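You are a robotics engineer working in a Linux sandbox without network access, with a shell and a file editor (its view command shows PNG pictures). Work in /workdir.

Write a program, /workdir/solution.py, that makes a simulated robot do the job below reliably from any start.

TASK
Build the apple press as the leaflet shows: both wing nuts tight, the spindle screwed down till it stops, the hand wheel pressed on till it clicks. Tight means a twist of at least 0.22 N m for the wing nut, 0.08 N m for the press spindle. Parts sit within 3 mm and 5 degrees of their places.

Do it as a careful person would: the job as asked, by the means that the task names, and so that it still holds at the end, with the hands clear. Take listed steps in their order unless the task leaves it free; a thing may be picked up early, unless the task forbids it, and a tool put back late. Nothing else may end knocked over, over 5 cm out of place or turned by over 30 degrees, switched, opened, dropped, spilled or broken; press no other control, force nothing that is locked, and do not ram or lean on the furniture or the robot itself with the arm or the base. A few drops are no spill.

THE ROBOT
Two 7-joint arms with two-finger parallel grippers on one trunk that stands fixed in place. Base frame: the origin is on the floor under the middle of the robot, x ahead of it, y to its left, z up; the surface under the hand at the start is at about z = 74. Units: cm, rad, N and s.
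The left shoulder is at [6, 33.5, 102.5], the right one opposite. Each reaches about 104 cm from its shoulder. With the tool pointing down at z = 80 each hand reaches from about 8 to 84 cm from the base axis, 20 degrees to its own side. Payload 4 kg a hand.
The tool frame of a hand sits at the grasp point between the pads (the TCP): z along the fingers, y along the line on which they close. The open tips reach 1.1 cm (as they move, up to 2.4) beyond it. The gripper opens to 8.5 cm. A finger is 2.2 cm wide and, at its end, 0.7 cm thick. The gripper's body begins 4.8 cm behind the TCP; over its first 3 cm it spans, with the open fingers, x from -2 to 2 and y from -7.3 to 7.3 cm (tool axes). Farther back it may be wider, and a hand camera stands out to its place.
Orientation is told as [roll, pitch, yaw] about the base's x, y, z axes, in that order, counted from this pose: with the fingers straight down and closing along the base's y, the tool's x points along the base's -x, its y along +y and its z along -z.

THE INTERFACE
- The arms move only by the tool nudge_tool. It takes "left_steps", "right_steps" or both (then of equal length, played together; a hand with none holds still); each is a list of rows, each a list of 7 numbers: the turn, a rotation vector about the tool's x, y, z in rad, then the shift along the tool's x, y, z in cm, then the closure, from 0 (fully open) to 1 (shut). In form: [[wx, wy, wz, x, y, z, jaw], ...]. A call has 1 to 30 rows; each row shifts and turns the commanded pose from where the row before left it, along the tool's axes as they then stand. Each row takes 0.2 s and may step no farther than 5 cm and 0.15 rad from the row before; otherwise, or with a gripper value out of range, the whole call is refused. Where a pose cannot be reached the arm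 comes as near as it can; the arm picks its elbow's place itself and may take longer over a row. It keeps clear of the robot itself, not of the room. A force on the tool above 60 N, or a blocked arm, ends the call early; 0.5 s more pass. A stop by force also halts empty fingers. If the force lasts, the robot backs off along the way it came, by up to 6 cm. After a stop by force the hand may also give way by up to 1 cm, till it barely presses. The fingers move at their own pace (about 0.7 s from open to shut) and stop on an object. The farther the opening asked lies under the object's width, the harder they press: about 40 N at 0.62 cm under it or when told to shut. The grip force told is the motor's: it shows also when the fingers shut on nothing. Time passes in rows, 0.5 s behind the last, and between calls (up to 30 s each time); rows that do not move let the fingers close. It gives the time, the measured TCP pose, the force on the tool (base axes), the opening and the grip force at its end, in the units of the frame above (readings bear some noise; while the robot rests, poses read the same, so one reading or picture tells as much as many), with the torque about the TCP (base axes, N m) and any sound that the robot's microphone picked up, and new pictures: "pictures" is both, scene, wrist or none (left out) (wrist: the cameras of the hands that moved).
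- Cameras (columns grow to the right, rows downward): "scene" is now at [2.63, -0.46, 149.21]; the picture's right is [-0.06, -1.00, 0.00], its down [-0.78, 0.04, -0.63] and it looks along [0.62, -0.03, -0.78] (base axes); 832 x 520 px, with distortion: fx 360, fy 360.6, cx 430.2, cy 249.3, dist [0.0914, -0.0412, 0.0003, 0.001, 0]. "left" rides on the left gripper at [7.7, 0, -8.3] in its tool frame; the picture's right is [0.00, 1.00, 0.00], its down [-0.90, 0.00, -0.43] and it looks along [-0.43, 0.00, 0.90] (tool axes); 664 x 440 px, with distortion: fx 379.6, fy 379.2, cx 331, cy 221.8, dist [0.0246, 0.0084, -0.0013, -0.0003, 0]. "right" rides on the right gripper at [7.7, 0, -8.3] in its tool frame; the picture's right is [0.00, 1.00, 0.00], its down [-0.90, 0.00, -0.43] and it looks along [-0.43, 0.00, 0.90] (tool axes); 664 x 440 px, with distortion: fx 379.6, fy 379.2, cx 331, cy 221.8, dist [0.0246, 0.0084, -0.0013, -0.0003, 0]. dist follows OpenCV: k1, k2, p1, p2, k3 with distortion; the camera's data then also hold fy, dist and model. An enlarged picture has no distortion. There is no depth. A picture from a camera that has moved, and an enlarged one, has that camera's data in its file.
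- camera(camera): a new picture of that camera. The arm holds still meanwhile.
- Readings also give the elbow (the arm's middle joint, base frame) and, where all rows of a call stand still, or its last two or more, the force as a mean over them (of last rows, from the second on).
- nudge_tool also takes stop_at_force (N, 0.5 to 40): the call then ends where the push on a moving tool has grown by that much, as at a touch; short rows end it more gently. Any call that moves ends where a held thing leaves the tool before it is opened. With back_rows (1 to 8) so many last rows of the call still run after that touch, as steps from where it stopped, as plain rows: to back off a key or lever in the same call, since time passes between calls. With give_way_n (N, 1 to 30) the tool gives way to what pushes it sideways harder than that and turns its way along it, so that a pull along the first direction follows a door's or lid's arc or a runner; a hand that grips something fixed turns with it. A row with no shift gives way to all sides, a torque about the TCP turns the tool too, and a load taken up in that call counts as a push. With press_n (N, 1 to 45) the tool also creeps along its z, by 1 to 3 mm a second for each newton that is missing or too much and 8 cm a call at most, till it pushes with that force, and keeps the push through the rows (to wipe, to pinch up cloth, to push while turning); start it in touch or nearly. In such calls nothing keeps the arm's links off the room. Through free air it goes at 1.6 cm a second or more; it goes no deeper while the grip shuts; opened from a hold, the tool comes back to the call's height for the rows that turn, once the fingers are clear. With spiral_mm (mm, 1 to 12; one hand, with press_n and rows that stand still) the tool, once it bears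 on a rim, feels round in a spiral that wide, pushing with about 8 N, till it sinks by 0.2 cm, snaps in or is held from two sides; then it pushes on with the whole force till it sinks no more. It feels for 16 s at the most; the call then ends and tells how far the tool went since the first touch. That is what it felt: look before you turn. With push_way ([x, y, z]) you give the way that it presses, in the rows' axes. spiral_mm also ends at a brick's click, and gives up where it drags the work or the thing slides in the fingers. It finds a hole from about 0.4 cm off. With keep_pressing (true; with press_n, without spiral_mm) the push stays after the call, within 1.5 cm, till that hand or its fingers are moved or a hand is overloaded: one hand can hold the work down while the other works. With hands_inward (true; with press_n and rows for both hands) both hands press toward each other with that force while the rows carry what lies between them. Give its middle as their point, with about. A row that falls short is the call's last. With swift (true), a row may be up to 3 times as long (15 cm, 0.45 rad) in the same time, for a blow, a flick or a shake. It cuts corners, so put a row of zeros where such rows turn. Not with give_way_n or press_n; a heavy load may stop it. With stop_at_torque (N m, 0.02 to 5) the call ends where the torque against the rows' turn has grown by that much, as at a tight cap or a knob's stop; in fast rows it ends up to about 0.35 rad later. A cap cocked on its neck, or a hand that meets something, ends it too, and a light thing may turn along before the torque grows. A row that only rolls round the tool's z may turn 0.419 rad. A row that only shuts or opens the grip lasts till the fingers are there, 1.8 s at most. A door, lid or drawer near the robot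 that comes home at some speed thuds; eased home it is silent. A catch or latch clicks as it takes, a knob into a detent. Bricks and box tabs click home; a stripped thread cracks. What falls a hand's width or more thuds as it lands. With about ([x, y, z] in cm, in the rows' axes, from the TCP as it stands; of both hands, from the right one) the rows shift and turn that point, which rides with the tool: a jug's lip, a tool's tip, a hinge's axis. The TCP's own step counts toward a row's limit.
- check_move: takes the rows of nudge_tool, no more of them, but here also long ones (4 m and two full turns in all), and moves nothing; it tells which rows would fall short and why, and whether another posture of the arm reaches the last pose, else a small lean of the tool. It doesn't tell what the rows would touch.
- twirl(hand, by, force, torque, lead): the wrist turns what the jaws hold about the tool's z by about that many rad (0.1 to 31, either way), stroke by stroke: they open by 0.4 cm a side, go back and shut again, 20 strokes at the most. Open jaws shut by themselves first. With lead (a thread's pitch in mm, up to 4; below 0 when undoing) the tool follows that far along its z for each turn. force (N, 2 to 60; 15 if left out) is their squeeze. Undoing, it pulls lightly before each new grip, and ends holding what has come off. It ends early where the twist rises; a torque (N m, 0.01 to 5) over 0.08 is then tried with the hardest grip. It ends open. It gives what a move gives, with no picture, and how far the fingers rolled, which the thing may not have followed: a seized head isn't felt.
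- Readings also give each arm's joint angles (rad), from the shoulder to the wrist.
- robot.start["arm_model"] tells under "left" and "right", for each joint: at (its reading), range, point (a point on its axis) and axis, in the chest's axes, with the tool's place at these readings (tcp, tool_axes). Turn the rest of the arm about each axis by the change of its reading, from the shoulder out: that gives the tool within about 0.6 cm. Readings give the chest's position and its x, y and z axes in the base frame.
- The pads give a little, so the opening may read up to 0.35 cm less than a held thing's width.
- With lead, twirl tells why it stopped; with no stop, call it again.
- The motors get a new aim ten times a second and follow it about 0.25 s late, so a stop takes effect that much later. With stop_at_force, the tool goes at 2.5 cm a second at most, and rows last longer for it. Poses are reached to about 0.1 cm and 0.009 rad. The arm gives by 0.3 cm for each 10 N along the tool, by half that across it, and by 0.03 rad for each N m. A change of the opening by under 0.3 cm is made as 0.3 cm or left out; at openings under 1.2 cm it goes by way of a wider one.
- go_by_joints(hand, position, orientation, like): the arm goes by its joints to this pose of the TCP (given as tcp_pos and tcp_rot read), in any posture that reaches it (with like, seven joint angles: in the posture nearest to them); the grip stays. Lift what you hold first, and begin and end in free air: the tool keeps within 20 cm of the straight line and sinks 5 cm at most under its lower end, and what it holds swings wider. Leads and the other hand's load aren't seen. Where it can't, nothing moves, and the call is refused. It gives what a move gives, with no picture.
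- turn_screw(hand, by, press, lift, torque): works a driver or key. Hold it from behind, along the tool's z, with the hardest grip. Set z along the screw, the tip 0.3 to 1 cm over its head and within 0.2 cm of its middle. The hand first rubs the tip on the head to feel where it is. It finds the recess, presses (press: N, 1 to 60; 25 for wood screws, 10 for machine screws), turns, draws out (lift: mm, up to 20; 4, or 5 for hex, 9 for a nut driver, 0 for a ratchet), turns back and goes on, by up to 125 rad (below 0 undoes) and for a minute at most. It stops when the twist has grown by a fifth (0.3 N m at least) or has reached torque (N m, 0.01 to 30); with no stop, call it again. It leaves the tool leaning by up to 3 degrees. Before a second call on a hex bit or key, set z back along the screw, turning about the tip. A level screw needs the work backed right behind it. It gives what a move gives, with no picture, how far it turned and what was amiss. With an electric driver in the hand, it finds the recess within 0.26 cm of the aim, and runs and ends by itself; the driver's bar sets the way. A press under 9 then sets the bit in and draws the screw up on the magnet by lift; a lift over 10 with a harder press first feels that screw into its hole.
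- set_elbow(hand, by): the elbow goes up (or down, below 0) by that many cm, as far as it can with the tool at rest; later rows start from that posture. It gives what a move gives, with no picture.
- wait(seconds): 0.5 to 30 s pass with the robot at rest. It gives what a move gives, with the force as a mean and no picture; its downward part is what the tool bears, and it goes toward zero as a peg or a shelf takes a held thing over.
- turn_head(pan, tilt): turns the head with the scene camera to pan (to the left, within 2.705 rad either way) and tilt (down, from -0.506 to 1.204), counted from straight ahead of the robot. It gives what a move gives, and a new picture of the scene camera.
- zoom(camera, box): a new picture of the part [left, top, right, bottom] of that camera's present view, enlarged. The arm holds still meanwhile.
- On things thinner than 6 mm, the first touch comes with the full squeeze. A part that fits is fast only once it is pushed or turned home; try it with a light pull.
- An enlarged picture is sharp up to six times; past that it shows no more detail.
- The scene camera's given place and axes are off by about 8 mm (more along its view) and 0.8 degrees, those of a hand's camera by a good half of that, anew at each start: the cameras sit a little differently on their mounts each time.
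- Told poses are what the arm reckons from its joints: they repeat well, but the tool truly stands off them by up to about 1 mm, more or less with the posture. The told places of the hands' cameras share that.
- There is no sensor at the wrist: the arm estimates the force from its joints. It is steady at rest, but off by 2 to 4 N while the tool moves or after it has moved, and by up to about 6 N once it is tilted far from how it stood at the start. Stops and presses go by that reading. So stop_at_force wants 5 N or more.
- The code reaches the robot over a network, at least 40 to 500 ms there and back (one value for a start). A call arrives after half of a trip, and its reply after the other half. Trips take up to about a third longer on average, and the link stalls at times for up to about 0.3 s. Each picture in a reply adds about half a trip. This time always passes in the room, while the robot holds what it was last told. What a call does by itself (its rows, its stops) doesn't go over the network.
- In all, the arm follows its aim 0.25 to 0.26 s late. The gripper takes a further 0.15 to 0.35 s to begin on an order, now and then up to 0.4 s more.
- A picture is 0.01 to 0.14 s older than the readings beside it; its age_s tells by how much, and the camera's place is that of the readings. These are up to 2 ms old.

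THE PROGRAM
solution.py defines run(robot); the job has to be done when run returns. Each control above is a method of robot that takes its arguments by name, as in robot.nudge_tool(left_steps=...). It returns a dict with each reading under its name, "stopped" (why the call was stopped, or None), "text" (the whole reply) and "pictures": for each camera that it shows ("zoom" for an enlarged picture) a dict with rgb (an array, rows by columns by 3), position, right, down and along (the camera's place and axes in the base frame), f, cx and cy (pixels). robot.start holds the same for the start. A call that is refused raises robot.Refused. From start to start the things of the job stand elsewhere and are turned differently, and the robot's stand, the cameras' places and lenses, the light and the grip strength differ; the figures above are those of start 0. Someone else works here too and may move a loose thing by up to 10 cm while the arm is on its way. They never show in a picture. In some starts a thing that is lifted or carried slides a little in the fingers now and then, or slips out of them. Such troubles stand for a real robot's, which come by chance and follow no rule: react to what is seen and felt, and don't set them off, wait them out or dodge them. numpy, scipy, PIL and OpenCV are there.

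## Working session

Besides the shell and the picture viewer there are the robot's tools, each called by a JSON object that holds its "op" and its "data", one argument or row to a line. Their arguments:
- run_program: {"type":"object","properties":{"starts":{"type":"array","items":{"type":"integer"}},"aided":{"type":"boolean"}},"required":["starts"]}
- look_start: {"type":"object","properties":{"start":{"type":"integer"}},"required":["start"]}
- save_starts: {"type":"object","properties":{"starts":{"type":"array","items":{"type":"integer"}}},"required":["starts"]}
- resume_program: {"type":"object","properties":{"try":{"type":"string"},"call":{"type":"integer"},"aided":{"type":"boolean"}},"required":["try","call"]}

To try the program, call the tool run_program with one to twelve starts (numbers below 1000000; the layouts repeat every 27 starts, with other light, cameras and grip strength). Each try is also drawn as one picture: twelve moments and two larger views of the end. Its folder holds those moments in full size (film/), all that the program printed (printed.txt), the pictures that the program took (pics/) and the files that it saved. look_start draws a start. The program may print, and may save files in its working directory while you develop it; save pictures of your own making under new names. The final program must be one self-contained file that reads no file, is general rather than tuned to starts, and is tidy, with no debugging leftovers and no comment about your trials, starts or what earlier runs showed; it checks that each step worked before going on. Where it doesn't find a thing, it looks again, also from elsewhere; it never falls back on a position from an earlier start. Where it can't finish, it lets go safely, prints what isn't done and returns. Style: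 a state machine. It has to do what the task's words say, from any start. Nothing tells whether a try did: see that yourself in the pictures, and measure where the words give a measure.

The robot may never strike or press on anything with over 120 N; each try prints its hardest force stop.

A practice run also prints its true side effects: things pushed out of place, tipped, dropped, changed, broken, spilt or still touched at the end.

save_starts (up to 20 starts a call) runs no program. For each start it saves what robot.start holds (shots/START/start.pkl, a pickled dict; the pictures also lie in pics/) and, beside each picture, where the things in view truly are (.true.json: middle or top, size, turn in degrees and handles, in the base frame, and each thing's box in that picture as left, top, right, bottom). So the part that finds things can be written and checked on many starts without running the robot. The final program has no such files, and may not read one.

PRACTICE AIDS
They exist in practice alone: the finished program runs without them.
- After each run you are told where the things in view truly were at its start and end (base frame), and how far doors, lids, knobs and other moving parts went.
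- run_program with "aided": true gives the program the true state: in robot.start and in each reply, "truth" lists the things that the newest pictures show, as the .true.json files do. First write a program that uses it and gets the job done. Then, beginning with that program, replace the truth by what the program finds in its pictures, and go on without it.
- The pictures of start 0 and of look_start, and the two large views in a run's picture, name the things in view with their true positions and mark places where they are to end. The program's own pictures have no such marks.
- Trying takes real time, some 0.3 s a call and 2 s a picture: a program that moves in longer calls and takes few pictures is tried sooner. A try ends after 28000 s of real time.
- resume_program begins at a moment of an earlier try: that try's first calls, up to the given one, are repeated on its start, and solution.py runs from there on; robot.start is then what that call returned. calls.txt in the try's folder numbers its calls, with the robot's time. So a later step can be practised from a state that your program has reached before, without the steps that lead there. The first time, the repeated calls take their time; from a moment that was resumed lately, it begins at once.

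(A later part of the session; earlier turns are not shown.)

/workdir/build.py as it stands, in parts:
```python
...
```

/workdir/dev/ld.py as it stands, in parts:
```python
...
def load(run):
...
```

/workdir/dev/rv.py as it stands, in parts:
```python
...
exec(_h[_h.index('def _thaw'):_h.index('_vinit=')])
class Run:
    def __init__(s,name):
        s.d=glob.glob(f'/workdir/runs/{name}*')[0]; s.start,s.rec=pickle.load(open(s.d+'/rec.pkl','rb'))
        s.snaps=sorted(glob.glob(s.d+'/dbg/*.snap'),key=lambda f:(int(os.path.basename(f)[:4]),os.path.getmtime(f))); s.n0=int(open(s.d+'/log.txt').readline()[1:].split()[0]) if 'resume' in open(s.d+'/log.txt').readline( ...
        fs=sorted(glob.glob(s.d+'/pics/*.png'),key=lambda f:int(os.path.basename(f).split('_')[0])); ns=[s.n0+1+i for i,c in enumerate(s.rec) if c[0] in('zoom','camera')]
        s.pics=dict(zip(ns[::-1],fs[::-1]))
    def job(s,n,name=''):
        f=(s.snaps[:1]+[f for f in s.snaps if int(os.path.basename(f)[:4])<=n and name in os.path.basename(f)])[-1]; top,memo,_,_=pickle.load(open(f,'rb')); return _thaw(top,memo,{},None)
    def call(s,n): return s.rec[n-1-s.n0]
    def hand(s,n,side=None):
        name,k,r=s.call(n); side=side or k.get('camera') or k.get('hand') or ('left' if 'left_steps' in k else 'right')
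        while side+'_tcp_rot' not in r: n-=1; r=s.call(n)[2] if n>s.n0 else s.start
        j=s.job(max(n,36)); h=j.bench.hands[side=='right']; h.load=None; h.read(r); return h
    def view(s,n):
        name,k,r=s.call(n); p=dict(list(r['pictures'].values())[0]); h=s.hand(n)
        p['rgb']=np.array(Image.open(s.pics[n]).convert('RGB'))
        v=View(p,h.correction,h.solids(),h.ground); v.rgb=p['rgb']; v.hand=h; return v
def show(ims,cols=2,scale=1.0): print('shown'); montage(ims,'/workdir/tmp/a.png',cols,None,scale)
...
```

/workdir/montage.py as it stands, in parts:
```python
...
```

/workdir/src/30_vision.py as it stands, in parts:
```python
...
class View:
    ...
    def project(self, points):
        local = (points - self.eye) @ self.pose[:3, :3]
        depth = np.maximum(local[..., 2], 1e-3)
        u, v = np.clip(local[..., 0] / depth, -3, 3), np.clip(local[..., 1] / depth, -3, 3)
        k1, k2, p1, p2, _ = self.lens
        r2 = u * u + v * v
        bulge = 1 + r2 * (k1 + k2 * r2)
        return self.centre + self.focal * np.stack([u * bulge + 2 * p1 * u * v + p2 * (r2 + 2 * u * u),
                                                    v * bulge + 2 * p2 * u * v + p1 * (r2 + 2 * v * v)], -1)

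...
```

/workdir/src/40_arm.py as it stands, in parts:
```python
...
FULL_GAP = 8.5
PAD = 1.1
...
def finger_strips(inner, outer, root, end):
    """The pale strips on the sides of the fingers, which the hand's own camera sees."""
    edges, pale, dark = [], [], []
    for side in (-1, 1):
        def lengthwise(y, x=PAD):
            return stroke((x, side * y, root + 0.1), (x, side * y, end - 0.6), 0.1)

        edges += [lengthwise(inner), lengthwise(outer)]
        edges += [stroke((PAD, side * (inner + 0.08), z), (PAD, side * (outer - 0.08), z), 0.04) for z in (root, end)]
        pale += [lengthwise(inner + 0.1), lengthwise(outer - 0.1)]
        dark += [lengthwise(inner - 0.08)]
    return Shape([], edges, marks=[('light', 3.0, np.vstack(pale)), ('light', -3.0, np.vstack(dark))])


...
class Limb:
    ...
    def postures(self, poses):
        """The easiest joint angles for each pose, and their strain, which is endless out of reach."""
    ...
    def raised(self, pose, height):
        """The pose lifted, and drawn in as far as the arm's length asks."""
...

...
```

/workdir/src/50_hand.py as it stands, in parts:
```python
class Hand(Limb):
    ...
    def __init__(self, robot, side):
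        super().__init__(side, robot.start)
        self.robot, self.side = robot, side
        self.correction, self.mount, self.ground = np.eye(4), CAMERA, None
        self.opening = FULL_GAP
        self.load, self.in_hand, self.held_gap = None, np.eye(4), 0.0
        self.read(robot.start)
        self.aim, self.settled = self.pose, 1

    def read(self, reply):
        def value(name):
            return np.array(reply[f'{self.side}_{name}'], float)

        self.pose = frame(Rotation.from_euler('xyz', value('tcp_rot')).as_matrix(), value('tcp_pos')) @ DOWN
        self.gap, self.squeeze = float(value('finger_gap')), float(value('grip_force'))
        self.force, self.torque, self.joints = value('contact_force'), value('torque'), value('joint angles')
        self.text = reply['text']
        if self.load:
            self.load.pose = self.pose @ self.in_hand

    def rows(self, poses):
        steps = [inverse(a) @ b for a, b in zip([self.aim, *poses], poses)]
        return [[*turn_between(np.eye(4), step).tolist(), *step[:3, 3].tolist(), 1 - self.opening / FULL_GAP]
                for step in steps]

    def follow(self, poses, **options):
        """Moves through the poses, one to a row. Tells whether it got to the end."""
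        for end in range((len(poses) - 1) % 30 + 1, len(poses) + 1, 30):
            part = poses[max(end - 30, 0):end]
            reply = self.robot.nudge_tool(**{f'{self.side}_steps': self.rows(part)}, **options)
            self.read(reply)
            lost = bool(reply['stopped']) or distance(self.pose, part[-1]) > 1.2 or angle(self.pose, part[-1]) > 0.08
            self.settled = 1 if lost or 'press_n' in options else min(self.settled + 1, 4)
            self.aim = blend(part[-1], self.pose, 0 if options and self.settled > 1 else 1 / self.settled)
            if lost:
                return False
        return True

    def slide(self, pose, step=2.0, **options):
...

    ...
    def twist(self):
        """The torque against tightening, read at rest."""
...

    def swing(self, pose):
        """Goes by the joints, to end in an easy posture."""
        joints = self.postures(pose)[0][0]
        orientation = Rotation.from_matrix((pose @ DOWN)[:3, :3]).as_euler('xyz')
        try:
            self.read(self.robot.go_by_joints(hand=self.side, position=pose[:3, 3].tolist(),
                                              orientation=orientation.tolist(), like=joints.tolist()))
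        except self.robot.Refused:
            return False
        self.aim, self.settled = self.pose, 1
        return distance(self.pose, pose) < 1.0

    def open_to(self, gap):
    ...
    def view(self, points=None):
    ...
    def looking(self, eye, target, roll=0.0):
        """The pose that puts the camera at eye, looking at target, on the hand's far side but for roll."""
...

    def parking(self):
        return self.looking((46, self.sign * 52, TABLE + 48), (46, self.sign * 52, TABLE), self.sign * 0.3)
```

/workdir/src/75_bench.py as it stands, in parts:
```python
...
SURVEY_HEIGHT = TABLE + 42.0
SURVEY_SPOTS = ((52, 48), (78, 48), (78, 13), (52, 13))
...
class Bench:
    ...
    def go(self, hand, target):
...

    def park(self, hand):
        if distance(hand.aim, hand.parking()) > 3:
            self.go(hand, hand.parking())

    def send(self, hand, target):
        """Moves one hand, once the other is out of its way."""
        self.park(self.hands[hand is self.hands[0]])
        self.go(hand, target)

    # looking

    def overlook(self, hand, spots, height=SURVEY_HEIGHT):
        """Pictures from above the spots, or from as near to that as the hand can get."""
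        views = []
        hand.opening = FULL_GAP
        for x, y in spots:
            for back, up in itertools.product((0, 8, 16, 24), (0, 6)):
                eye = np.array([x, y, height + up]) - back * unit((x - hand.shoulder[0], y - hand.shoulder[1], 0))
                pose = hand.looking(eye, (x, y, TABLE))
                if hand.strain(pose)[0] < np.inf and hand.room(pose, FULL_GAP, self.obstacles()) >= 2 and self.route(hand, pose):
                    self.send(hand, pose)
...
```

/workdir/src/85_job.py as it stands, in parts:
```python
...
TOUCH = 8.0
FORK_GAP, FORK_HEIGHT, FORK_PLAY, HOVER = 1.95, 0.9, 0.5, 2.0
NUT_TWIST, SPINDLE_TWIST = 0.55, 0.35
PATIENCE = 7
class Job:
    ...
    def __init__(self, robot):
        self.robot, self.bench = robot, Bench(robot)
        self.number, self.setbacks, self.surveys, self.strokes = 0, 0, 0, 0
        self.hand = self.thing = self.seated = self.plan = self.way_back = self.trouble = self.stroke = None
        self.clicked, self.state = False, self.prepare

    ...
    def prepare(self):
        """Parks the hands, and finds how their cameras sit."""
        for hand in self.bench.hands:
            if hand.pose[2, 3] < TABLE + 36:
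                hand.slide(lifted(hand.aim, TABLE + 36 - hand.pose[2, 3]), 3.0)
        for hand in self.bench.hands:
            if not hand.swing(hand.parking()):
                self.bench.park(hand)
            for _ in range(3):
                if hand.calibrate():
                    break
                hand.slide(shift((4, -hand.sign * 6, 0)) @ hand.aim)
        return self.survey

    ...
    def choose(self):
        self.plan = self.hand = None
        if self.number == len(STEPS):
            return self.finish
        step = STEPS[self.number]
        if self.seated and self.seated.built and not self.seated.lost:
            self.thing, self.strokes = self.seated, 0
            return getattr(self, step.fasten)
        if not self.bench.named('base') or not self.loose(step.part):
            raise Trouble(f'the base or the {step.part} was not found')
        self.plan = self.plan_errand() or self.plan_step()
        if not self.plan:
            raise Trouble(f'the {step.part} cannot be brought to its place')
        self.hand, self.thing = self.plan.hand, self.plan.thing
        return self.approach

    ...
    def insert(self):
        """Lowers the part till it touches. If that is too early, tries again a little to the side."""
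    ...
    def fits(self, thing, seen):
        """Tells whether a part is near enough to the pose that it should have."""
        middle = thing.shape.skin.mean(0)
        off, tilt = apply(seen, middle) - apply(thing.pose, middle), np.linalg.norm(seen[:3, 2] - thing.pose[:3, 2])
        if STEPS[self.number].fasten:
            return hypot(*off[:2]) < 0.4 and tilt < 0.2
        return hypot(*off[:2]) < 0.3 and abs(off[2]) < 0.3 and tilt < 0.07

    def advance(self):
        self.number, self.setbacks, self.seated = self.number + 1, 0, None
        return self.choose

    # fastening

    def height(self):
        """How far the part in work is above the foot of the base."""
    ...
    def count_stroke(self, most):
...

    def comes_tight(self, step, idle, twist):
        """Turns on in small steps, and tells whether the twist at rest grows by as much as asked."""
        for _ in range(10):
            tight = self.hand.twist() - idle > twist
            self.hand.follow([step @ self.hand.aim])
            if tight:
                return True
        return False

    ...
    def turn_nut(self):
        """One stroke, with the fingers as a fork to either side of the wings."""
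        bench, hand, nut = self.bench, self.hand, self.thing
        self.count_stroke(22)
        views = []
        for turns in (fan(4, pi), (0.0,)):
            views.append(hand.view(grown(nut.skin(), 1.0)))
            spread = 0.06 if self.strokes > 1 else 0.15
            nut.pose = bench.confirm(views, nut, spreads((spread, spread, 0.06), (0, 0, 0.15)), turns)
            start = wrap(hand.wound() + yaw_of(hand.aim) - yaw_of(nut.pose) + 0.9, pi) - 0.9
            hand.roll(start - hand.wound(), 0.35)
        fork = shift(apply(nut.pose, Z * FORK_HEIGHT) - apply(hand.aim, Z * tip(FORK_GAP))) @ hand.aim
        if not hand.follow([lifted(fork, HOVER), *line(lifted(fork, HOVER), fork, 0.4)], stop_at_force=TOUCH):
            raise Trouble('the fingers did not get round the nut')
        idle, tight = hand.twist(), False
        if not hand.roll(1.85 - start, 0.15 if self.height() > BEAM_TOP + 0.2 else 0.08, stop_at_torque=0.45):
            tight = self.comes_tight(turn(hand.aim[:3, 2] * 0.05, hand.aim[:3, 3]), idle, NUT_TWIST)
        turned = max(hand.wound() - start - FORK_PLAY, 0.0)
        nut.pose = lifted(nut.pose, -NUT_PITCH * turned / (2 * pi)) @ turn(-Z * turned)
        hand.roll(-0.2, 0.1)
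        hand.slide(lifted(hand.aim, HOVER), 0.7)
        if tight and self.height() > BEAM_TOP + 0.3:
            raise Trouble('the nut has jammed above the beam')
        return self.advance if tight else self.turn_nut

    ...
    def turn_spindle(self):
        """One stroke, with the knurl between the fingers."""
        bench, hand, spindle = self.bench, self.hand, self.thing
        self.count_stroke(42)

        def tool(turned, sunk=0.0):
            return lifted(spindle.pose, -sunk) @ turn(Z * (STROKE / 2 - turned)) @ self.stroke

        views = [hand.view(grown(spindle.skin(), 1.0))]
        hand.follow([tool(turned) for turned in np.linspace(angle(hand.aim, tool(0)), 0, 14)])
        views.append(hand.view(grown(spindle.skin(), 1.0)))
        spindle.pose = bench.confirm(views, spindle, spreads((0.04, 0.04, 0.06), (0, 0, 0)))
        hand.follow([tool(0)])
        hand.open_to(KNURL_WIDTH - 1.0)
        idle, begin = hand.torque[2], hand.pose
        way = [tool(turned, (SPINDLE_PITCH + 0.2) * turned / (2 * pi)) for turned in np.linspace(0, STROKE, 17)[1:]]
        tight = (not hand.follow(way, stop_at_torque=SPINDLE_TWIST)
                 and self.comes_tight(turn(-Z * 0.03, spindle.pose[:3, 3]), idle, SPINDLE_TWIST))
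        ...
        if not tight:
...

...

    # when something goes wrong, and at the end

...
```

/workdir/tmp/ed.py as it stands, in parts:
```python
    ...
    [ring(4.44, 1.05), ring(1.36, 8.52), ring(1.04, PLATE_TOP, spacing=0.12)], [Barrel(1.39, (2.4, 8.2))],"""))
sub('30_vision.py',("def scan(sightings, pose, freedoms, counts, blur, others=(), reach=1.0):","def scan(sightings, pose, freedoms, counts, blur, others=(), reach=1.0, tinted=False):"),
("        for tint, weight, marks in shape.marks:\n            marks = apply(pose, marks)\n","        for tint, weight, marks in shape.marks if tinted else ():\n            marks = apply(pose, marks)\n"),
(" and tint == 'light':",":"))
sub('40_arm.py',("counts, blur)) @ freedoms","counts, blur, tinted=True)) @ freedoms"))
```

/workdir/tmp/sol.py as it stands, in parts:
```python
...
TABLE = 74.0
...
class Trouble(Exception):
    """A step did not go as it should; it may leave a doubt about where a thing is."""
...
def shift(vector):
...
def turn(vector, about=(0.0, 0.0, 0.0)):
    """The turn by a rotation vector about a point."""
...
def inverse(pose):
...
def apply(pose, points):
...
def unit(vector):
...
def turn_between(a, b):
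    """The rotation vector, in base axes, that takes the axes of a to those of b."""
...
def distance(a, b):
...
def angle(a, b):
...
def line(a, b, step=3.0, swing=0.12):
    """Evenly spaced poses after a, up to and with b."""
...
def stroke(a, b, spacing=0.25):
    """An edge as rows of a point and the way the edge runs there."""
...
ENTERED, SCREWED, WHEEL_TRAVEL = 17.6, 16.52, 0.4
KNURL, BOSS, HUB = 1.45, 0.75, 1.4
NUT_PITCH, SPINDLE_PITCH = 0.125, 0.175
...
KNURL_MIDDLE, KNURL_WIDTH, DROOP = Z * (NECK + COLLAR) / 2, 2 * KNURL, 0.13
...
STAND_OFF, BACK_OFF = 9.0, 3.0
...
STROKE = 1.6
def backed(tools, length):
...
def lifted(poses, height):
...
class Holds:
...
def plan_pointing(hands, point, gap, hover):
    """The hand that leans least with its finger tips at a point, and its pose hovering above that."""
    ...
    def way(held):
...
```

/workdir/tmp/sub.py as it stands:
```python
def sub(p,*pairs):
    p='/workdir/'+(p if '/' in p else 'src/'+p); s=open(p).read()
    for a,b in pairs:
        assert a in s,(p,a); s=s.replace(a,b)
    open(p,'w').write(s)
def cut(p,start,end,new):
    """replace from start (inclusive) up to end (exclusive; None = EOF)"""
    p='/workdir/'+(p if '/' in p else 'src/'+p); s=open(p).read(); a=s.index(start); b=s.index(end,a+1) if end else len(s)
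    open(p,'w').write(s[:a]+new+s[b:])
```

```bash
cd /workdir; cat > tmp/t15.py <<'E'
import sys,glob,re,collections
pat=sys.argv[1:] or ['014','020','021']
out=collections.defaultdict(list)
for p in pat:
 for d in sorted(glob.glob('/workdir/runs/%s*'%p)):
  name=None
  for l in open(d+'/log.txt'):
    if '== PLAN' in l: name=l.split()[5]+('*' if 'STAGE' in l else ''); n=0; al=False
    elif 'grasp gap' in l: n=0
    elif 'FORCE' in l and name: n+=1
    elif ('insert d' in l or 'TROUBLE in insert' in l) and name: out[name].append(n if 'insert d' in l else -n); n=0
for k,v in out.items(): print(k,sorted(collections.Counter(v).items()))
E
python3 tmp/t15.py; grep -h -B3 -A3 "match beam" runs/021_start0/log.txt | sed -n 1,60p | cut -c1-170
```

```text
cup [(1, 16), (3, 1)]
pan [(0, 2), (1, 14), (2, 1)]
stave [(-15, 1), (0, 27), (1, 126), (2, 1), (4, 1)]
stave* [(0, 1), (1, 5)]
hoop [(0, 2), (1, 12)]
plate [(0, 9), (1, 6)]
beam [(-15, 1), (0, 1), (1, 11), (2, 1), (3, 1), (4, 1)]
pan* [(0, 1), (1, 1)]
nut [(1, 14), (2, 2), (3, 2)]
spindle [(1, 8)]
spindle* [(1, 2)]
wheel [(1, 3), (2, 2), (5, 1)]
nut* [(1, 3)]
[374 678]    match plate sup 0.51 n 386 d [ 0.081 -0.173  0.202] deg [-0.   0.9 -0. ]
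[374 678]    truth pressing plate [ 0.056  0.029 -0.05 ] 38.000 tilt 0 [81.6, 90.3]
[374 678] == PLAN 14 beam [ 56.354 -33.401  74.   ] right w 3.4 cost 0.9 lean 28 28 
[378 688]    match beam sup 1.00 n 221 d [-0.022  0.218  0.01 ] deg [ 0.  0. -0.]
[381 692]    match beam sup 1.00 n 127 d [ 0.025 -0.019 -0.012] deg [ 0.   0.  -0.1]
[383 696]    grasp gap 3.400 sq 39.200 F [-1.   1.1 -5.4] cpu 0
[387 702]    match beam sup 0.86 n 120 d [ 0.127  0.116 -0.5  ] deg [ 1.5  0.1 -0.1]
[387 702]    match base sup 0.56 n 162 d [0.103 0.083 0.   ] deg [0. 0. 0.]
[390 707]   <nudge_tool> stopped in row 5 (right hand): FORCE F [-1.3 -0.6 -2. ] T [ 0.22 -0.23 -0.08]
[393 711]   <nudge_tool> stopped in row 5 (right hand): FORCE F [-0.2 -0.2 -0.9] T [ 0.12 -0.25  0.  ]
--
[426 758]   <nudge_tool> stopped in row 9 (right hand): FORCE F [-1.6  0.7 -3.3] T [ 0.08  0.01 -0.1 ]
[426 758] !! TROUBLE in insert : the beam does not go in
[426 758] >> recover
[431 766]    match beam sup 0.89 n 115 d [-0.012  0.114 -0.074] deg [ 3.3 -0.   0. ]
[433 772]   <nudge_tool> stopped in row 21 (right hand): FORCE F [ 0.3 -0.2 -2.1] T [-0.17  0.02  0.15]
[433 772]    insert d [ 0.044 -0.065 -0.028] deg [ 0.1  0.1 -0. ] cpu 0
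[438 778]    match beam sup 1.00 n 394 d [ 0.03  -0.05  -0.003] deg [ 0.  0. -0.]
[438 778]    truth cross beam [-0.162 -0.267 -0.007] 89.000 tilt 0 [74.0, 76.0]
[438 778] == PLAN 14 beam [ 56.362 -33.233  74.007] left w 3.4 cost 1.0 lean 46 46 
[443 791]    match beam sup 0.99 n 223 d [-0.135 -0.464  0.085] deg [ 0.  0. -0.]
[446 796]    match beam sup 0.98 n 151 d [-0.007 -0.026 -0.028] deg [0. 0. 0.]
[448 802]    grasp gap 3.400 sq 39.500 F [-0.6  0.3 -6.5] cpu 0
[452 808]    match beam sup 0.94 n 120 d [-0.028 -0.124 -0.017] deg [-0.2 -0.1 -0.2]
[452 808]    match base sup 0.83 n 114 d [-0.138 -0.148  0.   ] deg [ 0.  0. -0.]
[455 816]   <nudge_tool> stopped in row 27 (left hand): FORCE F [-2.8 -0.6 -2.2] T [-0.13 -0.18  0.53]
[455 816]    insert d [-0.005  0.122  0.094] deg [-0.3 -0.1 -0.1] cpu 0
[460 821]    match beam sup 0.90 n 372 d [-0.001  0.126  0.11 ] deg [-0.1  0.1 -0.1]
[460 821]    truth cross beam [-0.001  0.394  0.05 ] 90.000 tilt 0 [92.4, 94.4]
[460 821] == PLAN 15 nut [ 51.979 -16.06   74.784] right w 4.0 cost 1.6 lean 24 66 
[464 829]    match nut sup 0.87 n 217 d [-0.075  0.252 -0.014] deg [-0.  0.  0.]
[467 834]    match nut sup 0.89 n 208 d [ 0.005  0.002 -0.05 ] deg [ 0.   0.  -0.1]
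[469 837]    grasp gap 4.000 sq 36.300 F [-0.8  0.5 -2. ] cpu 0
[473 845]    match nut sup 0.90 n 188 d [0.098 0.029 0.03 ] deg [ 0.4  0.1 -0.4]
[473 845]    match beam sup 0.78 n 40 d [0.154 0.164 0.   ] deg [0. 0. 0.]
[475 850]   <nudge_tool> stopped in row 13 (right hand): FORCE F [-3.3  4.7  0.5] T [ 0.09 -0.44 -0.35]
[475 850]    insert d [-0.078  0.199  0.151] deg [ 0.3 -0.   0.4] cpu 0
[480 854]    match nut sup 0.90 n 430 d [-0.032  0.24   0.036] deg [-0.3  0.1 -0. ]
--
[641 1124]    match nut sup 0.77 n 190 d [ 0.004 -0.023  0.036] deg [ 0.   0.  -0.1]
[643 1127]    grasp gap 4.000 sq 34.300 F [-0.5 -0.3 -2.2] cpu 0
[647 1134]    match nut sup 0.84 n 170 d [ 0.045  0.154 -0.066] deg [-0.8  0.6 -0.3]
[647 1134]    match beam sup 0.00 n 0 d [0. 0. 0.] deg [0. 0. 0.]
[649 1138]   <nudge_tool> stopped in row 12 (right hand): FORCE F [-1.3  0.9  1. ] T [ 0.03 -0.16 -0.15]
[651 1141]   <nudge_tool> stopped in row 9 (right hand): FORCE F [-1.6  1.6 -1.8] T [-0.16 -0.45 -0.3 ]
[653 1145]   <nudge_tool> stopped in row 11 (right hand): FORCE F [-2.   3.9 -1.4] T [-0.25 -0.63 -0.19]
--
[831 1442]    match spindle sup 0.68 n 146 d [ 0.     0.032 -0.02 ] deg [-0.  -0.   0.1]
[833 1446]    grasp gap 2.720 sq 38.400 F [ 0.2  2.6 -3.5] cpu 0
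[837 1454]    match spindle sup 0.68 n 126 d [ 0.012  0.105 -0.038] deg [-0.4  1.1  0.1]
[837 1454]    match beam sup 0.85 n 98 d [-0.215  0.342  0.   ] deg [0. 0. 0.]
[840 1463]   <nudge_tool> stopped in row 29 (right hand): FORCE F [-0.1  1.8 -0.2] T [-0.2   0.06 -0.21]
[840 1463]    insert d [0.003 0.011 0.111] deg [0.1 0.2 0.1] cpu 0
[845 1468]    match spindle sup 0.75 n 234 d [ 0.051 -0.012  0.035] deg [0.  0.1 0. ]
```

```bash
cd /workdir; python3 tmp/t13.py; cat dev/sv.py | head -70; cat dev/offline.py
```

```text
012_start15 46 pick#1 cup moved [-22.66  47.4   14.98] after 10.4 s clock 95.8 stopped in row 7 ( prev [-22.7   47.41  26.76] gap 4.75 3.74
020_start25 61 pick#2 pan moved [-1.26 -1.34  9.29] after 3.8 s clock 116.3 stopped in row 4 ( prev [0.03 0.   2.54] gap 0.29 0.0
020_start5 347 pick#16 plate moved [ 3.57 46.23 -5.42] after 26.0 s clock 671.0 stopped in row 13  prev [-0.96  1.6  11.72] gap 2.75 1.79
021_start0 243 pick#11 stave moved [  6.93 -25.41  17.47] after 6.7 s clock 435.3 stopped in row 9 ( prev [ 0.03  0.07 10.29] gap 0.88 0.0
021_start13 223 pick#10 stave moved [-0.09 -0.03 10.41] after 3.8 s clock 436.9 stopped in row 4 ( prev [0.08 0.04 2.63] gap 0.88 0.0
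021_start2 41 pick#1 cup moved [-0.06 -0.04 10.29] after 4.3 s clock 89.3 stopped in row 5 ( prev [-0.1  -0.05  2.51] gap 4.72 3.81
import sys,pickle,time,json,glob; sys.path[:0]=['/workdir/tmp','/workdir/dev','/workdir']
from sol import *
from montage import montage
np.set_printoptions(precision=3,suppress=True,linewidth=170)
LEVEL=np.eye(6)[[0,1,5]]
STARTS=(0,1,3,4,5,7,10,12,15,16,20,23,25)
def survey(s):
    S=pickle.load(open(glob.glob(f'/workdir/runs/0[01][09]_start{s}/survey.pkl')[0],'rb')); f,l=hand_solids(8.5); V=[]
    for h,p,T in S['views']:
        v=View(p,S['corr'][h],[x.moved(T) for x in f+l]); v.rgb=p['rgb']; V.append(v)
    return V
def overlay(v,items,rgb=None,r=0.7):
    im=(v.rgb if rgb is None else rgb).copy()
    for shape,pose,others in items:
        for u in v.project(v.outline(shape,pose,others)[0]): cv2.circle(im,(int(u[0]*16),int(u[1]*16)),int(r*16),(0,255,255),-1,cv2.LINE_AA,4)
    return im
def mosaic(V,z=75,cell=0.2,low=(38,-75),high=(105,75)):
    g=np.stack(np.meshgrid(np.arange(high[1],low[1],-cell),np.arange(high[0],low[0],-cell))[::-1],-1); P=np.dstack([g,np.full(g.shape[:2],z)])
    out=np.zeros(P.shape,np.uint8); best=np.zeros(P.shape[:2])
    for v in V:
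        w=v.shows(P.reshape(-1,3)).reshape(best.shape)*unit(v.eye-P)[...,2]; m=w>best; out[m]=sample(v.rgb,v.project(P))[m]; best=np.maximum(best,w)
    return out
from ld import load
_P=None
def close(n):
    global _P
    _P=_P or load('004_start0'); p=_P[n]; h=p['hand']
    c={'right':[-0.0018,-0.0045,-0.0044,-0.512,-0.12,0.05],'left':[-0.0155,-0.0015,-0.0013,-0.25,-0.12,0.0]}[h]
    T=frame(Rotation.from_euler('xyz',p['last'][h+'_tcp_rot']).as_matrix(),p['last'][h+'_tcp_pos'])@DOWN; f,l=hand_solids(8.5)
    v=View(p,shift(c[3:])@turn(c[:3]),[x.moved(T) for x in f+l]); v.rgb=p['rgb']; return v
from scipy.optimize import least_squares
def measure(cases,build,par,free,spans=(0.25,0.15,0.1,0.06,0.05),dof=LEVEL,quiet=False):
    """cases: list of [views, pose]; build(par)->Shape (same point count!)"""
    par=dict(par); nf=len(free); K=len(dof); x=np.r_[[par[k] for k in free],np.zeros(K*len(cases))]
    def un(x): q=dict(par); q.update(zip(free,x[:nf])); return q
    def pose(x,i): return displace(cases[i][1],x[nf+K*i:nf+K*i+K]@dof)
    for sp in spans:
        sh=build(un(x)); obs=[]
        for i,(V,_) in enumerate(cases):
            T=pose(x,i)
            for v in V:
                e=moved(sh.outline(apply(inverse(T),v.eye)),T); m=v.shows(e[:,:3],sh.placed(T))
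                if m.sum()<5: continue
                u=v.project(e[m,:3]); t=unit(v.project(e[m,:3]+.01*e[m,3:])-u); n=np.c_[-t[:,1],t[:,0]]
                o,c=v.nearest_edges(u,n,max(1.5,sp*v.scale(T[:3,3]))); obs.append((i,v,m,u+n*o[:,None],n,c))
        def res(x):
            s=build(un(x)); R=[]
            for i,v,m,e,n,c in obs:
                T=pose(x,i); R.append(((v.project(apply(T,s.outline(apply(inverse(T),v.eye))[m,:3]))-e)*n).sum(1)*c)
            return np.concatenate(R+[(x-x0)*0.5])
        x0=x.copy(); x=least_squares(res,x,loss='cauchy',f_scale=0.6,max_nfev=8).x
    par=un(x); r=res(x)
    if not quiet: print({k:round(float(par[k]),3) for k in free},'med %.2f'%np.median(np.abs(r[r!=0])))
    return par,[pose(x,i) for i in range(len(cases))]
def Ring(r,z,at=(0,0),n=60,gap=0.):
    a=gap+(2*pi-2*gap)*(np.arange(n)+.5)/n; return np.c_[at[0]+r*np.cos(a),at[1]+r*np.sin(a),np.full(n,z),-np.sin(a),np.cos(a),0*a]
def Seg(a,b,n=10):
    a,b=np.array(a,float),np.array(b,float); return np.c_[a+(b-a)*((np.arange(n)[:,None]+.5)/n),np.tile(unit(b-a),(n,1))]
def Rect(xs,ys,z,n=20):
    c=[(xs[i],ys[j],z) for i,j in ((0,0),(1,0),(1,1),(0,1),(0,0))]; return np.vstack([Seg(a,b,n) for a,b in zip(c,c[1:])])
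class Sh(Shape):
    def __init__(s,solids,edges,barrels=()): s.solids=list(solids); s.edges=np.vstack(edges); s.barrels=list(barrels); s.marks=[]
    def outline(s,eye):
        L=[s.edges]
        for b in s.barrels:
            t=eye[:2]-b.at; sp=acos(min(1,abs(b.radius)/hypot(*t)))
            for side in (-1,1):
                f=(*b.at,0)+b.radius*heading(atan2(t[1],t[0])+side*sp); L.append(Seg(f+Z*b.zs[0],f+Z*b.zs[1],12))
        return np.vstack(L)
"""plans the whole job on the stored layouts, with routes; python3 dev/offline.py [starts]"""
import sys; sys.path.insert(0,'/workdir/dev')
from sv import *
F=pickle.load(open('/workdir/tmp/found.pkl','rb'))
class Rb: start=pickle.load(open('/workdir/shots/0/start.pkl','rb'))
def lean(T): return round(np.degrees(acos(min(1,-T[2,2]))))
def setup(s):
    j=Job(Rb); b=j.bench
    for k,L in F[s].items():
        for T in L: b.things.append(Thing(KINDS[k],T))
    b.hull=cv2.convexHull(np.float32(np.vstack([t.skin()[:,:2] for t in b.things]))); r=b.named('rack')[0]
    b.things+=[Thing(KINDS['stave'],r.pose@p,r) for p in POCKETS]
    for h in b.hands: h.aim=h.pose=h.parking()
    return j
def play(j,out):
    b=j.bench; base=b.named('base')[0]
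    for _ in range(45):
        if j.number==len(STEPS): break
        st=STEPS[j.number]
        try: j.choose()
        except Trouble as e:
            out.append('%s:---'%st.part); th=j.loose(st.part)[0]; th.pose=base.pose@st.offset; th.built=True; j.number+=1; continue
        p=j.plan; th=p.thing; h=p.hand; T=p.goal.anchor.pose@p.offset; flag=''
        for o in b.hands:
            if o is not h: o.aim=o.parking()
        h.opening=p.grip.width+p.grip.spare; V=b.vantage(h,th.pose@p.grip.tool)
        if b.route(h,V) is None: flag+='!A'
        h.aim=V; h.gap=h.opening
        if b.route(h,backed(th.pose@p.grip.tool,3)) is None: flag+='!G'
        h.aim=lifted(th.pose@p.grip.tool,th.rise); h.load,h.in_hand=th,inverse(p.grip.tool); h.gap=h.opening=p.grip.width
        if b.route(h,lifted(T@p.grip.tool,p.goal.rise)) is None: flag+='!C'
        out.append('%s%s:%s%d/%d%s=%.1f%s'%(th.name[:2],'' if p.goal.final else '*',h.side[0].upper(),lean(th.pose@p.grip.tool),lean(T@p.grip.tool),'d' if p.grip.drop else 'e' if p.grip.width==2.6 else 'r' if p.grip.rough else '',p.cost,flag))
        h.load=None; th.pose=T; h.gap=h.opening=p.grip.width+p.grip.spare; h.aim=backed(lifted(T@p.grip.tool,p.grip.drop),3); V=b.vantage(h,backed(h.aim,-3))
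        if b.route(h,V) is None: out[-1]+='!I'
        h.aim=V; th.carrier=None if p.goal.anchor is b else p.goal.anchor; th.rise=max(LIFT,p.goal.rise)
        if p.goal.final:
            th.built=True; j.number+=1
            try:
                if th.name=='nut':
                    g,V=plan_pointing(b.hands,apply(T,Z*FORK_HEIGHT),FORK_GAP,HOVER); g.gap=g.opening=FORK_GAP; th.pose=lifted(T,-0.8)
                if th.name=='spindle':
                    g,V=plan_strokes(b.hands,th,b.obstacles(th)); V=backed(V,3); g.gap=g.opening=3.9; th.pose=lifted(T,-1.08)
                if th.name=='wheel':
                    g,V=plan_pointing(b.hands,apply(T,Z*HUB),0,HOVER); g.gap=g.opening=0; V=V@turn(Z*pi/2)
                if st.fasten:
                    for o in b.hands:
                        if o is not g: o.aim=o.parking()
                    out[-1]+='[%s%d%s]'%(g.side[0].upper(),lean(V),'' if b.route(g,V) else '!'); g.aim=V
            except Trouble as e: out[-1]+='[!%s]'%e
if __name__=='__main__':
  for s in [int(a) for a in sys.argv[1:]] or STARTS:
    t=time.time(); j=setup(s); out=[]; play(j,out)
    print(s,j.bench.named('base')[0].pose[:2,3].round(),' '.join(out),'%.0fs'%(time.time()-t),flush=True)
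```

```bash
cd /workdir/tmp; cat > e1.py <<'E'
from sub import *
# 1 rows with error diffusion
cut('50_hand.py','    def rows(self, poses):','    def follow(self','''    def rows(self, poses):
        """The steps through the poses. The robot rounds them, so each makes up for the one before."""
        rows, reached = [], self.aim
        for pose in poses:
            step = inverse(reached) @ pose
            turned, shifted = turn_between(np.eye(4), step).round(4), step[:3, 3].round(2)
            rows.append([*turned.tolist(), *shifted.tolist(), 1 - self.opening / FULL_GAP])
            reached = reached @ shift(shifted) @ turn(turned)
        return rows

''')
sub('50_hand.py',('''    def swing(self, pose):''','''    def drift(self):
        """How far the joints have strayed from the easiest posture for the hand's pose."""
        return np.abs(self.joints - self.postures(self.pose)[0][0]).max()

    def swing(self, pose):'''),
('''    def parking(self):
        return self.looking((46, self.sign * 52, TABLE + 48), (46, self.sign * 52, TABLE), self.sign * 0.3)''',
'''    def parking(self, ahead=62.0):
        spot = np.array([ahead, self.sign * 52, TABLE])
        return self.looking(spot + 48 * Z, spot, self.sign * 0.3)'''))
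# 2 strips
sub('40_arm.py',('''    edges, pale, dark = [], [], []
''','''    edges, pale, dark, x = [], [], [], 1.0
'''),('def lengthwise(y, x=PAD):','def lengthwise(y):'),
('stroke((PAD, side * (inner + 0.08), z), (PAD, side * (outer - 0.08), z), 0.04)','stroke((x, side * (inner + 0.08), z), (x, side * (outer - 0.08), z), 0.04)'))
sub('30_vision.py',('r2 = u * u + v * v','r2 = np.minimum(u * u + v * v, 1.8)'))
# 3 posture
cut('75_bench.py','    def park(self, hand):','    # looking','''    def park(self, hand):
        """Takes a hand up and aside, where its arm can also get back into an easy posture."""
        try:
            if distance(hand.aim, hand.parking()) > 3:
                self.go(hand, hand.parking())
        except Trouble:
            hand.slide(hand.raised(hand.aim, max(TABLE + 38 - hand.aim[2, 3], 0)), 0.5, stop_at_force=15)
        if hand.pose[2, 3] < TABLE + 32:
            raise Trouble(f'the {hand.side} hand is stuck')
        if hand.drift() > 0.4 or distance(hand.aim, hand.parking()) > 3:
            hand.swing(hand.parking())

    def send(self, hand, target):
        """Moves one hand, once the other is out of its way."""
        self.park(self.hands[hand is self.hands[0]])
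        if hand.drift() > 1.0:
            self.park(hand)
        self.go(hand, target)

''')
sub('85_job.py',('''            if not hand.swing(hand.parking()):
''','''            if not hand.swing(hand.parking(46.0)):
'''),
('abs(off[2]) < 0.3 and tilt','abs(off[2]) < 0.5 and tilt'),
('spread = 0.06 if self.strokes > 1 else 0.15','spread = 0.1 if self.strokes > 1 else 0.15'))
E
python3 e1.py; cd ..; python3 build.py --lib; python3 tmp/t5.py 021_start3 021_start0 021_start8 021_start6 | cut -c1-220; python3 tmp/t6.py 021_start0 021_start6 021_start8 021_start11 021_start9 2>&1| cut -c1-400
cat > tmp/t16.py <<'E'
import sys; sys.path.insert(0,'/workdir/dev')
from rv import *
R=Run('021_start0'); j=R.job(60)
for h in j.bench.hands:
    for a in (46,56,62,66): P=h.parking(a); print(a,P[:3,3],h.postures(P))
    for x,y in SURVEY_SPOTS:
      for dx in (0,4,8):
        P=h.looking((x+dx,h.sign*y,SURVEY_HEIGHT),(x,h.sign*y,TABLE)); print(x,y,dx,P[:3,3],h.postures(P))
    break
E
python3 tmp/t16.py
```

```text
# 021_start3
743 -0.03 [ 0.40 F-6,4,2] o0.38
750 0.06 [ 0.21 F-4,4,3] o0.21
757 -0.16 [stopped in row 0.06 F-0,1,1] 0.05 0.05 0.19 -0.12 0.14 0.20 0.18 0.23 0.21 0.18 o0.15
798 -0.07 [stopped in row 0.41 F-2,-0,1] 0.42 o0.27
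811 -0.31 [stopped in row -0.07 F-1,0,1] -0.08 -0.08 -0.05 -0.16 -0.02 0.11 o0.09
841 -0.21 [stopped in row 0.47 F-2,-2,1] 0.46 o0.16
861 -0.16 [stopped in row 0.12 F-2,1,0] 0.11 -0.10 -0.01 -0.03 -0.01 0.17 0.22 0.09 0.21 0.16 o0.25
902 -0.06 [stopped in row 0.10 F-2,0,-1] 0.08 0.28 0.29 0.19 0.24 0.09 0.21 0.21 0.32 0.24 o0.19
936 -0.25 [stopped in row 0.21 F-2,0,0] 0.20 o0.29
949 -0.06 [stopped in row -0.07 F-0,0,-1] -0.07 -0.01 -0.05 0.04 0.23 0.31 0.07 0.28 -0.12 0.09 o0.17
983 -0.20 [stopped in row 0.15 F-1,1,-1] 0.15 0.29 o0.46
1019 -0.16 [stopped in row 0.24 F-1,-1,0] 0.25 o0.12
# 021_start0
848 0.11 [ -0.14 F-6,-0,1] o-0.16
855 -0.02 [ -0.22 F-4,-1,-1] o-0.21
1009 -0.01 [stopped in row -0.23 F-2,1,-0] -0.28 0.31 0.68 o-0.14
# 021_start8
700 -0.15 [ -0.04 F-4,-2,2] o-0.07
707 -0.10 [ -0.09 F-3,-2,-0] o-0.09
742 -0.11 [stopped in row 0.16 F1,-1,-2] 0.17 0.09 0.07 -0.02 -0.13 -0.13 -0.16 -0.12 -0.19 -0.08 o-0.02
881 -0.07 [stopped in row -0.21 F0,3,-4] -0.24 0.10 0.42 o-0.10
# 021_start6
692 0.26 [ 0.11 F-2,-2,2] o0.06
699 0.32 [ 0.27 F-3,-2,3] o0.14
853 0.19 [stopped in row 0.05 F0,-0,1] 0.01 0.30 0.28 0.85 o0.15
# 021_start0
1043 wheel 24.74 [ tip [ 0.61  0.38 26.15] F [-1.  1.  1.] S] [15 tip [ 0.62  0.38 26.13] F [-2. -0. 16.] ] [25 tip [ 0.62  0.38 26.12] F [-4. -1. 25.] ] [35 tip [ 0.63  0.33 26.04] F [-7. -3. 35.] snap]
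# 021_start6
891 wheel 24.66 [ tip [ 0.58 -0.26 26.12] F [0. 0. 6.] ]
920 wheel 24.70 [ tip [ 0.67 -0.3  26.13] F [-0. -0.  7.] ]
# 021_start8
915 wheel 24.66 [ tip [ 0.62  0.31 26.15] F [-1.  0. -1.] S] [15 tip [ 0.68  0.33 26.13] F [ 0.  0. 15.] ] [25 tip [ 0.7   0.32 26.11] F [-2. -1. 25.] ] [35 tip [ 0.69  0.31 26.05] F [-5. -3. 36.] snap]
# 021_start11
991 wheel 24.65 [ tip [ 0.6  -0.37 26.23] F [-1.  4.  4.] S] [15 tip [ 0.63 -0.38 26.21] F [-0.  4. 14.] ] [25 tip [ 0.6  -0.41 26.1 ] F [-2.  4. 25.] snap]
1000 wheel 24.86 [ tip [ 0.66 -0.29 26.12] F [0. 4. 7.] ]
# 021_start9
46 [ 42.956  50.835 111.062] (array([[-0.524, -0.078, -0.   ,  1.828, -0.122,  0.949,  0.273]]), array([0.071]))
56 [ 52.956  50.835 111.062] (array([[-0.387,  0.135, -0.   ,  1.606, -0.048,  0.946,  0.107]]), array([0.003]))
62 [ 58.956  50.835 111.062] (array([[-0.333,  0.268,  0.   ,  1.438, -0.019,  0.98 ,  0.041]]), array([0.003]))
66 [ 62.956  50.835 111.062] (array([[-0.305,  0.359,  0.   ,  1.309, -0.004,  1.017,  0.007]]), array([0.003]))
52 48 0 [ 48.748  47.786 105.062] (array([[-0.47 ,  0.082,  0.   ,  1.866, -0.283,  0.801,  0.629]]), array([0.003]))
52 48 4 [ 51.725  47.786 105.42 ] (array([[-0.402,  0.188, -0.   ,  1.689, -0.174,  0.938,  0.483]]), array([0.003]))
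52 48 8 [ 54.758  47.786 105.864] (array([[-0.35 ,  0.303,  0.   ,  1.491, -0.103,  1.098,  0.386]]), array([0.003]))
78 48 0 [ 74.748  47.786 105.062] (array([[-0.262,  0.66 ,  0.   ,  1.003, -0.134,  1.04 ,  0.306]]), array([0.003]))
78 48 4 [ 77.725  47.786 105.42 ] (array([[-0.239,  0.842,  0.   ,  0.605, -0.087,  1.343,  0.245]]), array([0.661]))
78 48 8 [ 80.758  47.786 105.864] (array([[-0.219,  1.07 , -0.   ,  0.111, -0.059,  1.698,  0.205]]), array([inf]))
78 13 0 [ 74.748  12.786 105.062] (array([[ 0.351,  0.707,  0.   ,  0.916,  0.17 ,  1.092, -0.396]]), array([0.003]))
78 13 4 [ 77.725  12.786 105.42 ] (array([[ 0.321,  0.911, -0.   ,  0.466,  0.112,  1.421, -0.317]]), array([1.138]))
78 13 8 [ 80.758  12.786 105.864] (array([[ 0.294,  1.078, -0.   ,  0.111,  0.077,  1.695, -0.274]]), array([inf]))
52 13 0 [ 48.748  12.786 105.062] (array([[ 0.606,  0.146,  0.   ,  1.792,  0.34 ,  0.849, -0.785]]), array([0.003]))
52 13 4 [ 51.725  12.786 105.42 ] (array([[ 0.526,  0.243, -0.   ,  1.617,  0.215,  0.976, -0.618]]), array([0.003]))
52 13 8 [ 54.758  12.786 105.864] (array([[ 0.462,  0.353,  0.   ,  1.419,  0.13 ,  1.131, -0.502]]), array([0.003]))
```

```bash
cd /workdir/tmp; cat > e2.py <<'E'
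from sub import *
sub('50_hand.py',("        self.text = reply['text']\n","        self.clicked = self.clicked or any(sound in reply['text'] for sound in ('snap', 'click'))\n"),
("        self.opening = FULL_GAP\n        self.load","        self.opening, self.clicked = FULL_GAP, False\n        self.load"))
sub('85_job.py',('NUT_TWIST, SPINDLE_TWIST = 0.55, 0.35','TIGHT = 0.55'),
("self.number, self.setbacks, self.surveys, self.strokes = 0, 0, 0, 0","self.number = self.setbacks = self.surveys = self.strokes = self.stalls = 0"),
("self.clicked, self.state = False, self.prepare","self.state = self.prepare"),
("self.thing, self.strokes = self.seated, 0","self.thing, self.strokes, self.stalls = self.seated, 0, 0"),
("""        self.number, self.setbacks, self.seated = self.number + 1, 0, None
""","""        self.number, self.setbacks, self.seated = self.number + 1, 0, None
        for hand in self.bench.hands:
            hand.clicked = False
"""),
("def comes_tight(self, step, idle, twist):","def comes_tight(self, step, idle):"),
("grows by as much as asked.","grows well above the idle one."),
("- idle > twist","- idle > TIGHT"),(", idle, NUT_TWIST)",", idle)"))
cut('85_job.py',"        idle, begin = hand.torque[2], hand.pose","    # when something goes wrong",'''        begin = hand.pose
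        way = [tool(turned, (SPINDLE_PITCH + 0.2) * turned / (2 * pi)) for turned in np.linspace(0, STROKE, 17)[1:]]
        tight = (not hand.follow(way, stop_at_torque=0.35)
                 and self.comes_tight(turn(-Z * 0.03, spindle.pose[:3, 3]), min(hand.twist(), 0.2)))
        turned = angle(begin, hand.pose)
        self.stalls = self.stalls + 1 if turned < STROKE / 2 else 0
        spindle.pose = lifted(spindle.pose, -SPINDLE_PITCH * turned / (2 * pi))
        hand.open_to(KNURL_WIDTH + 1.0)
        if not tight and self.stalls < 4:
            return self.turn_spindle
        hand.slide(backed(hand.aim, BACK_OFF), 0.6)
        if self.height() > SCREWED + 0.4:
            raise Trouble('the spindle has jammed above the plate')
        return self.advance

    def press_wheel(self):
        """Pushes on the hub with the closed finger tips, harder and harder, till it clicks."""
        bench, wheel = self.bench, self.thing
        hand, pose = plan_pointing(bench.hands, apply(wheel.pose, Z * HUB), 0.0, HOVER)
        self.hand, hand.opening = hand, 0.0
        out = pose[:3, 2] * (1, 1, 0)
        pose = shift(unit(out) * min(0.7, 10 * hypot(*out[:2]))) @ pose @ turn(Z * pi / 2)
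        bench.send(hand, pose)
        hand.follow(line(pose, lifted(pose, -HOVER - 1.5), 0.15), stop_at_force=TOUCH)
        if abs(pose[2, 3] - HOVER - hand.pose[2, 3]) > 0.8:
            raise Trouble('the fingers did not meet the wheel', wheel)
        for force in (15, 25, 35, 45, 45):
            hand.follow([hand.aim] * 8, press_n=force, push_way=(-hand.aim[2, :3]).tolist())
            if hand.clicked:
                break
        hand.slide(lifted(pose, 2), 0.5)
        if not any(either.clicked for either in bench.hands):
            raise Trouble('the wheel has not clicked')
        return self.advance

''')
sub('85_job.py',('self.count_stroke(42)','self.count_stroke(50)'))
E
python3 e2.py; cd ..; grep -il "click\|snap" runs/02*/log.txt; grep -h "heard" runs/02*/log.txt | sed 's/.*heard: \([a-z, ]*\).*/\1/' | sort | uniq -c
cat > tmp/t17.py <<'E'
import sys; sys.path.insert(0,'/workdir/dev')
from rv import *
R=Run('021_start2'); V=[R.view(n) for n in R.pics if 43<=n<=52]; R2=Run('021_start13'); W=[R2.view(n) for n in R2.pics if 225<=n<=233]
print(len(V),len(W)); show([v.rgb for v in V[:4]+W[:4]],2,0.8)
E
python3 build.py --lib; python3 - <<'E'
import pickle
st,rec=pickle.load(open('/workdir/runs/021_start0/rec.pkl','rb'))
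import re
print(sum(('click' in r['text'] or 'snap' in r['text']) for n,k,r in rec if isinstance(r,dict)), 'click' in st['text'] or 'snap' in st['text'])
E
python3 tmp/t17.py
```

```text
runs/020_start5/log.txt
runs/021_start0/log.txt
runs/021_start11/log.txt
runs/021_start3/log.txt
runs/021_start8/log.txt
      5 snap 
      2 thud
1 FalseTraceback (most recent call last):
  File "/workdir/tmp/t17.py", line 3, in <module>
    R=Run('021_start2'); V=[R.view(n) for n in R.pics if 43<=n<=52]; R2=Run('021_start13'); W=[R2.view(n) for n in R2.pics if 225<=n<=233]
                            ~~~~~~^^^
  File "/workdir/dev/rv.py", line 21, in view
    name,k,r=s.call(n); p=dict(list(r['pictures'].values())[0]); h=s.hand(n)
                                                                   ~~~~~~^^^
  File "/workdir/dev/rv.py", line 19, in hand
    j=s.job(max(n,36)); h=j.bench.hands[side=='right']; h.load=None; h.read(r); return h
                                                                     ~~~~~~^^^
  File "/workdir/tmp/sol.py", line 817, in read
    self.clicked = self.clicked or any(sound in reply['text'] for sound in ('snap', 'click'))
                   ^^^^^^^^^^^^
AttributeError: 'Hand' object has no attribute 'clicked'
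```

View /workdir/tmp/a.png

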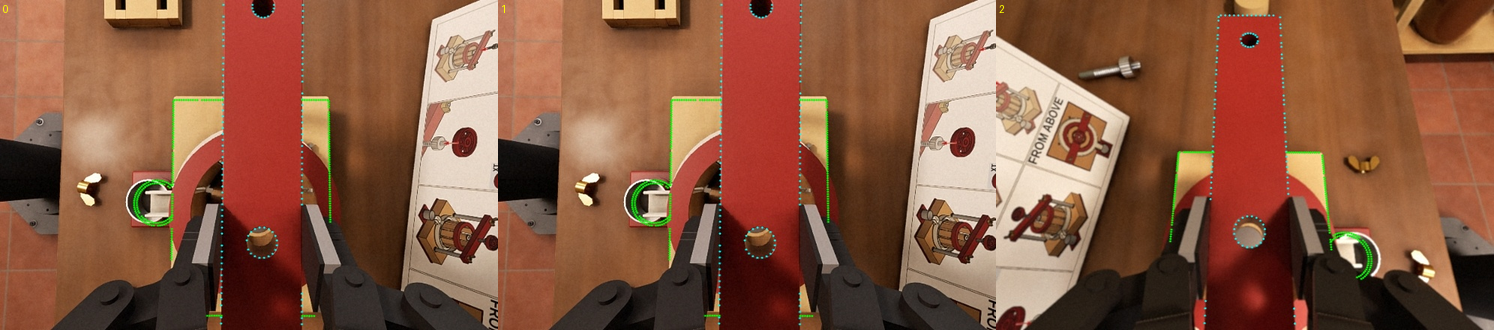

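```bash
cd /workdir; sed -i 's/^class Run:/Hand.clicked=False; Job.stalls=0\nclass Run:/' dev/rv.py; python3 tmp/t17.py
```

```text
4 4
shown
```

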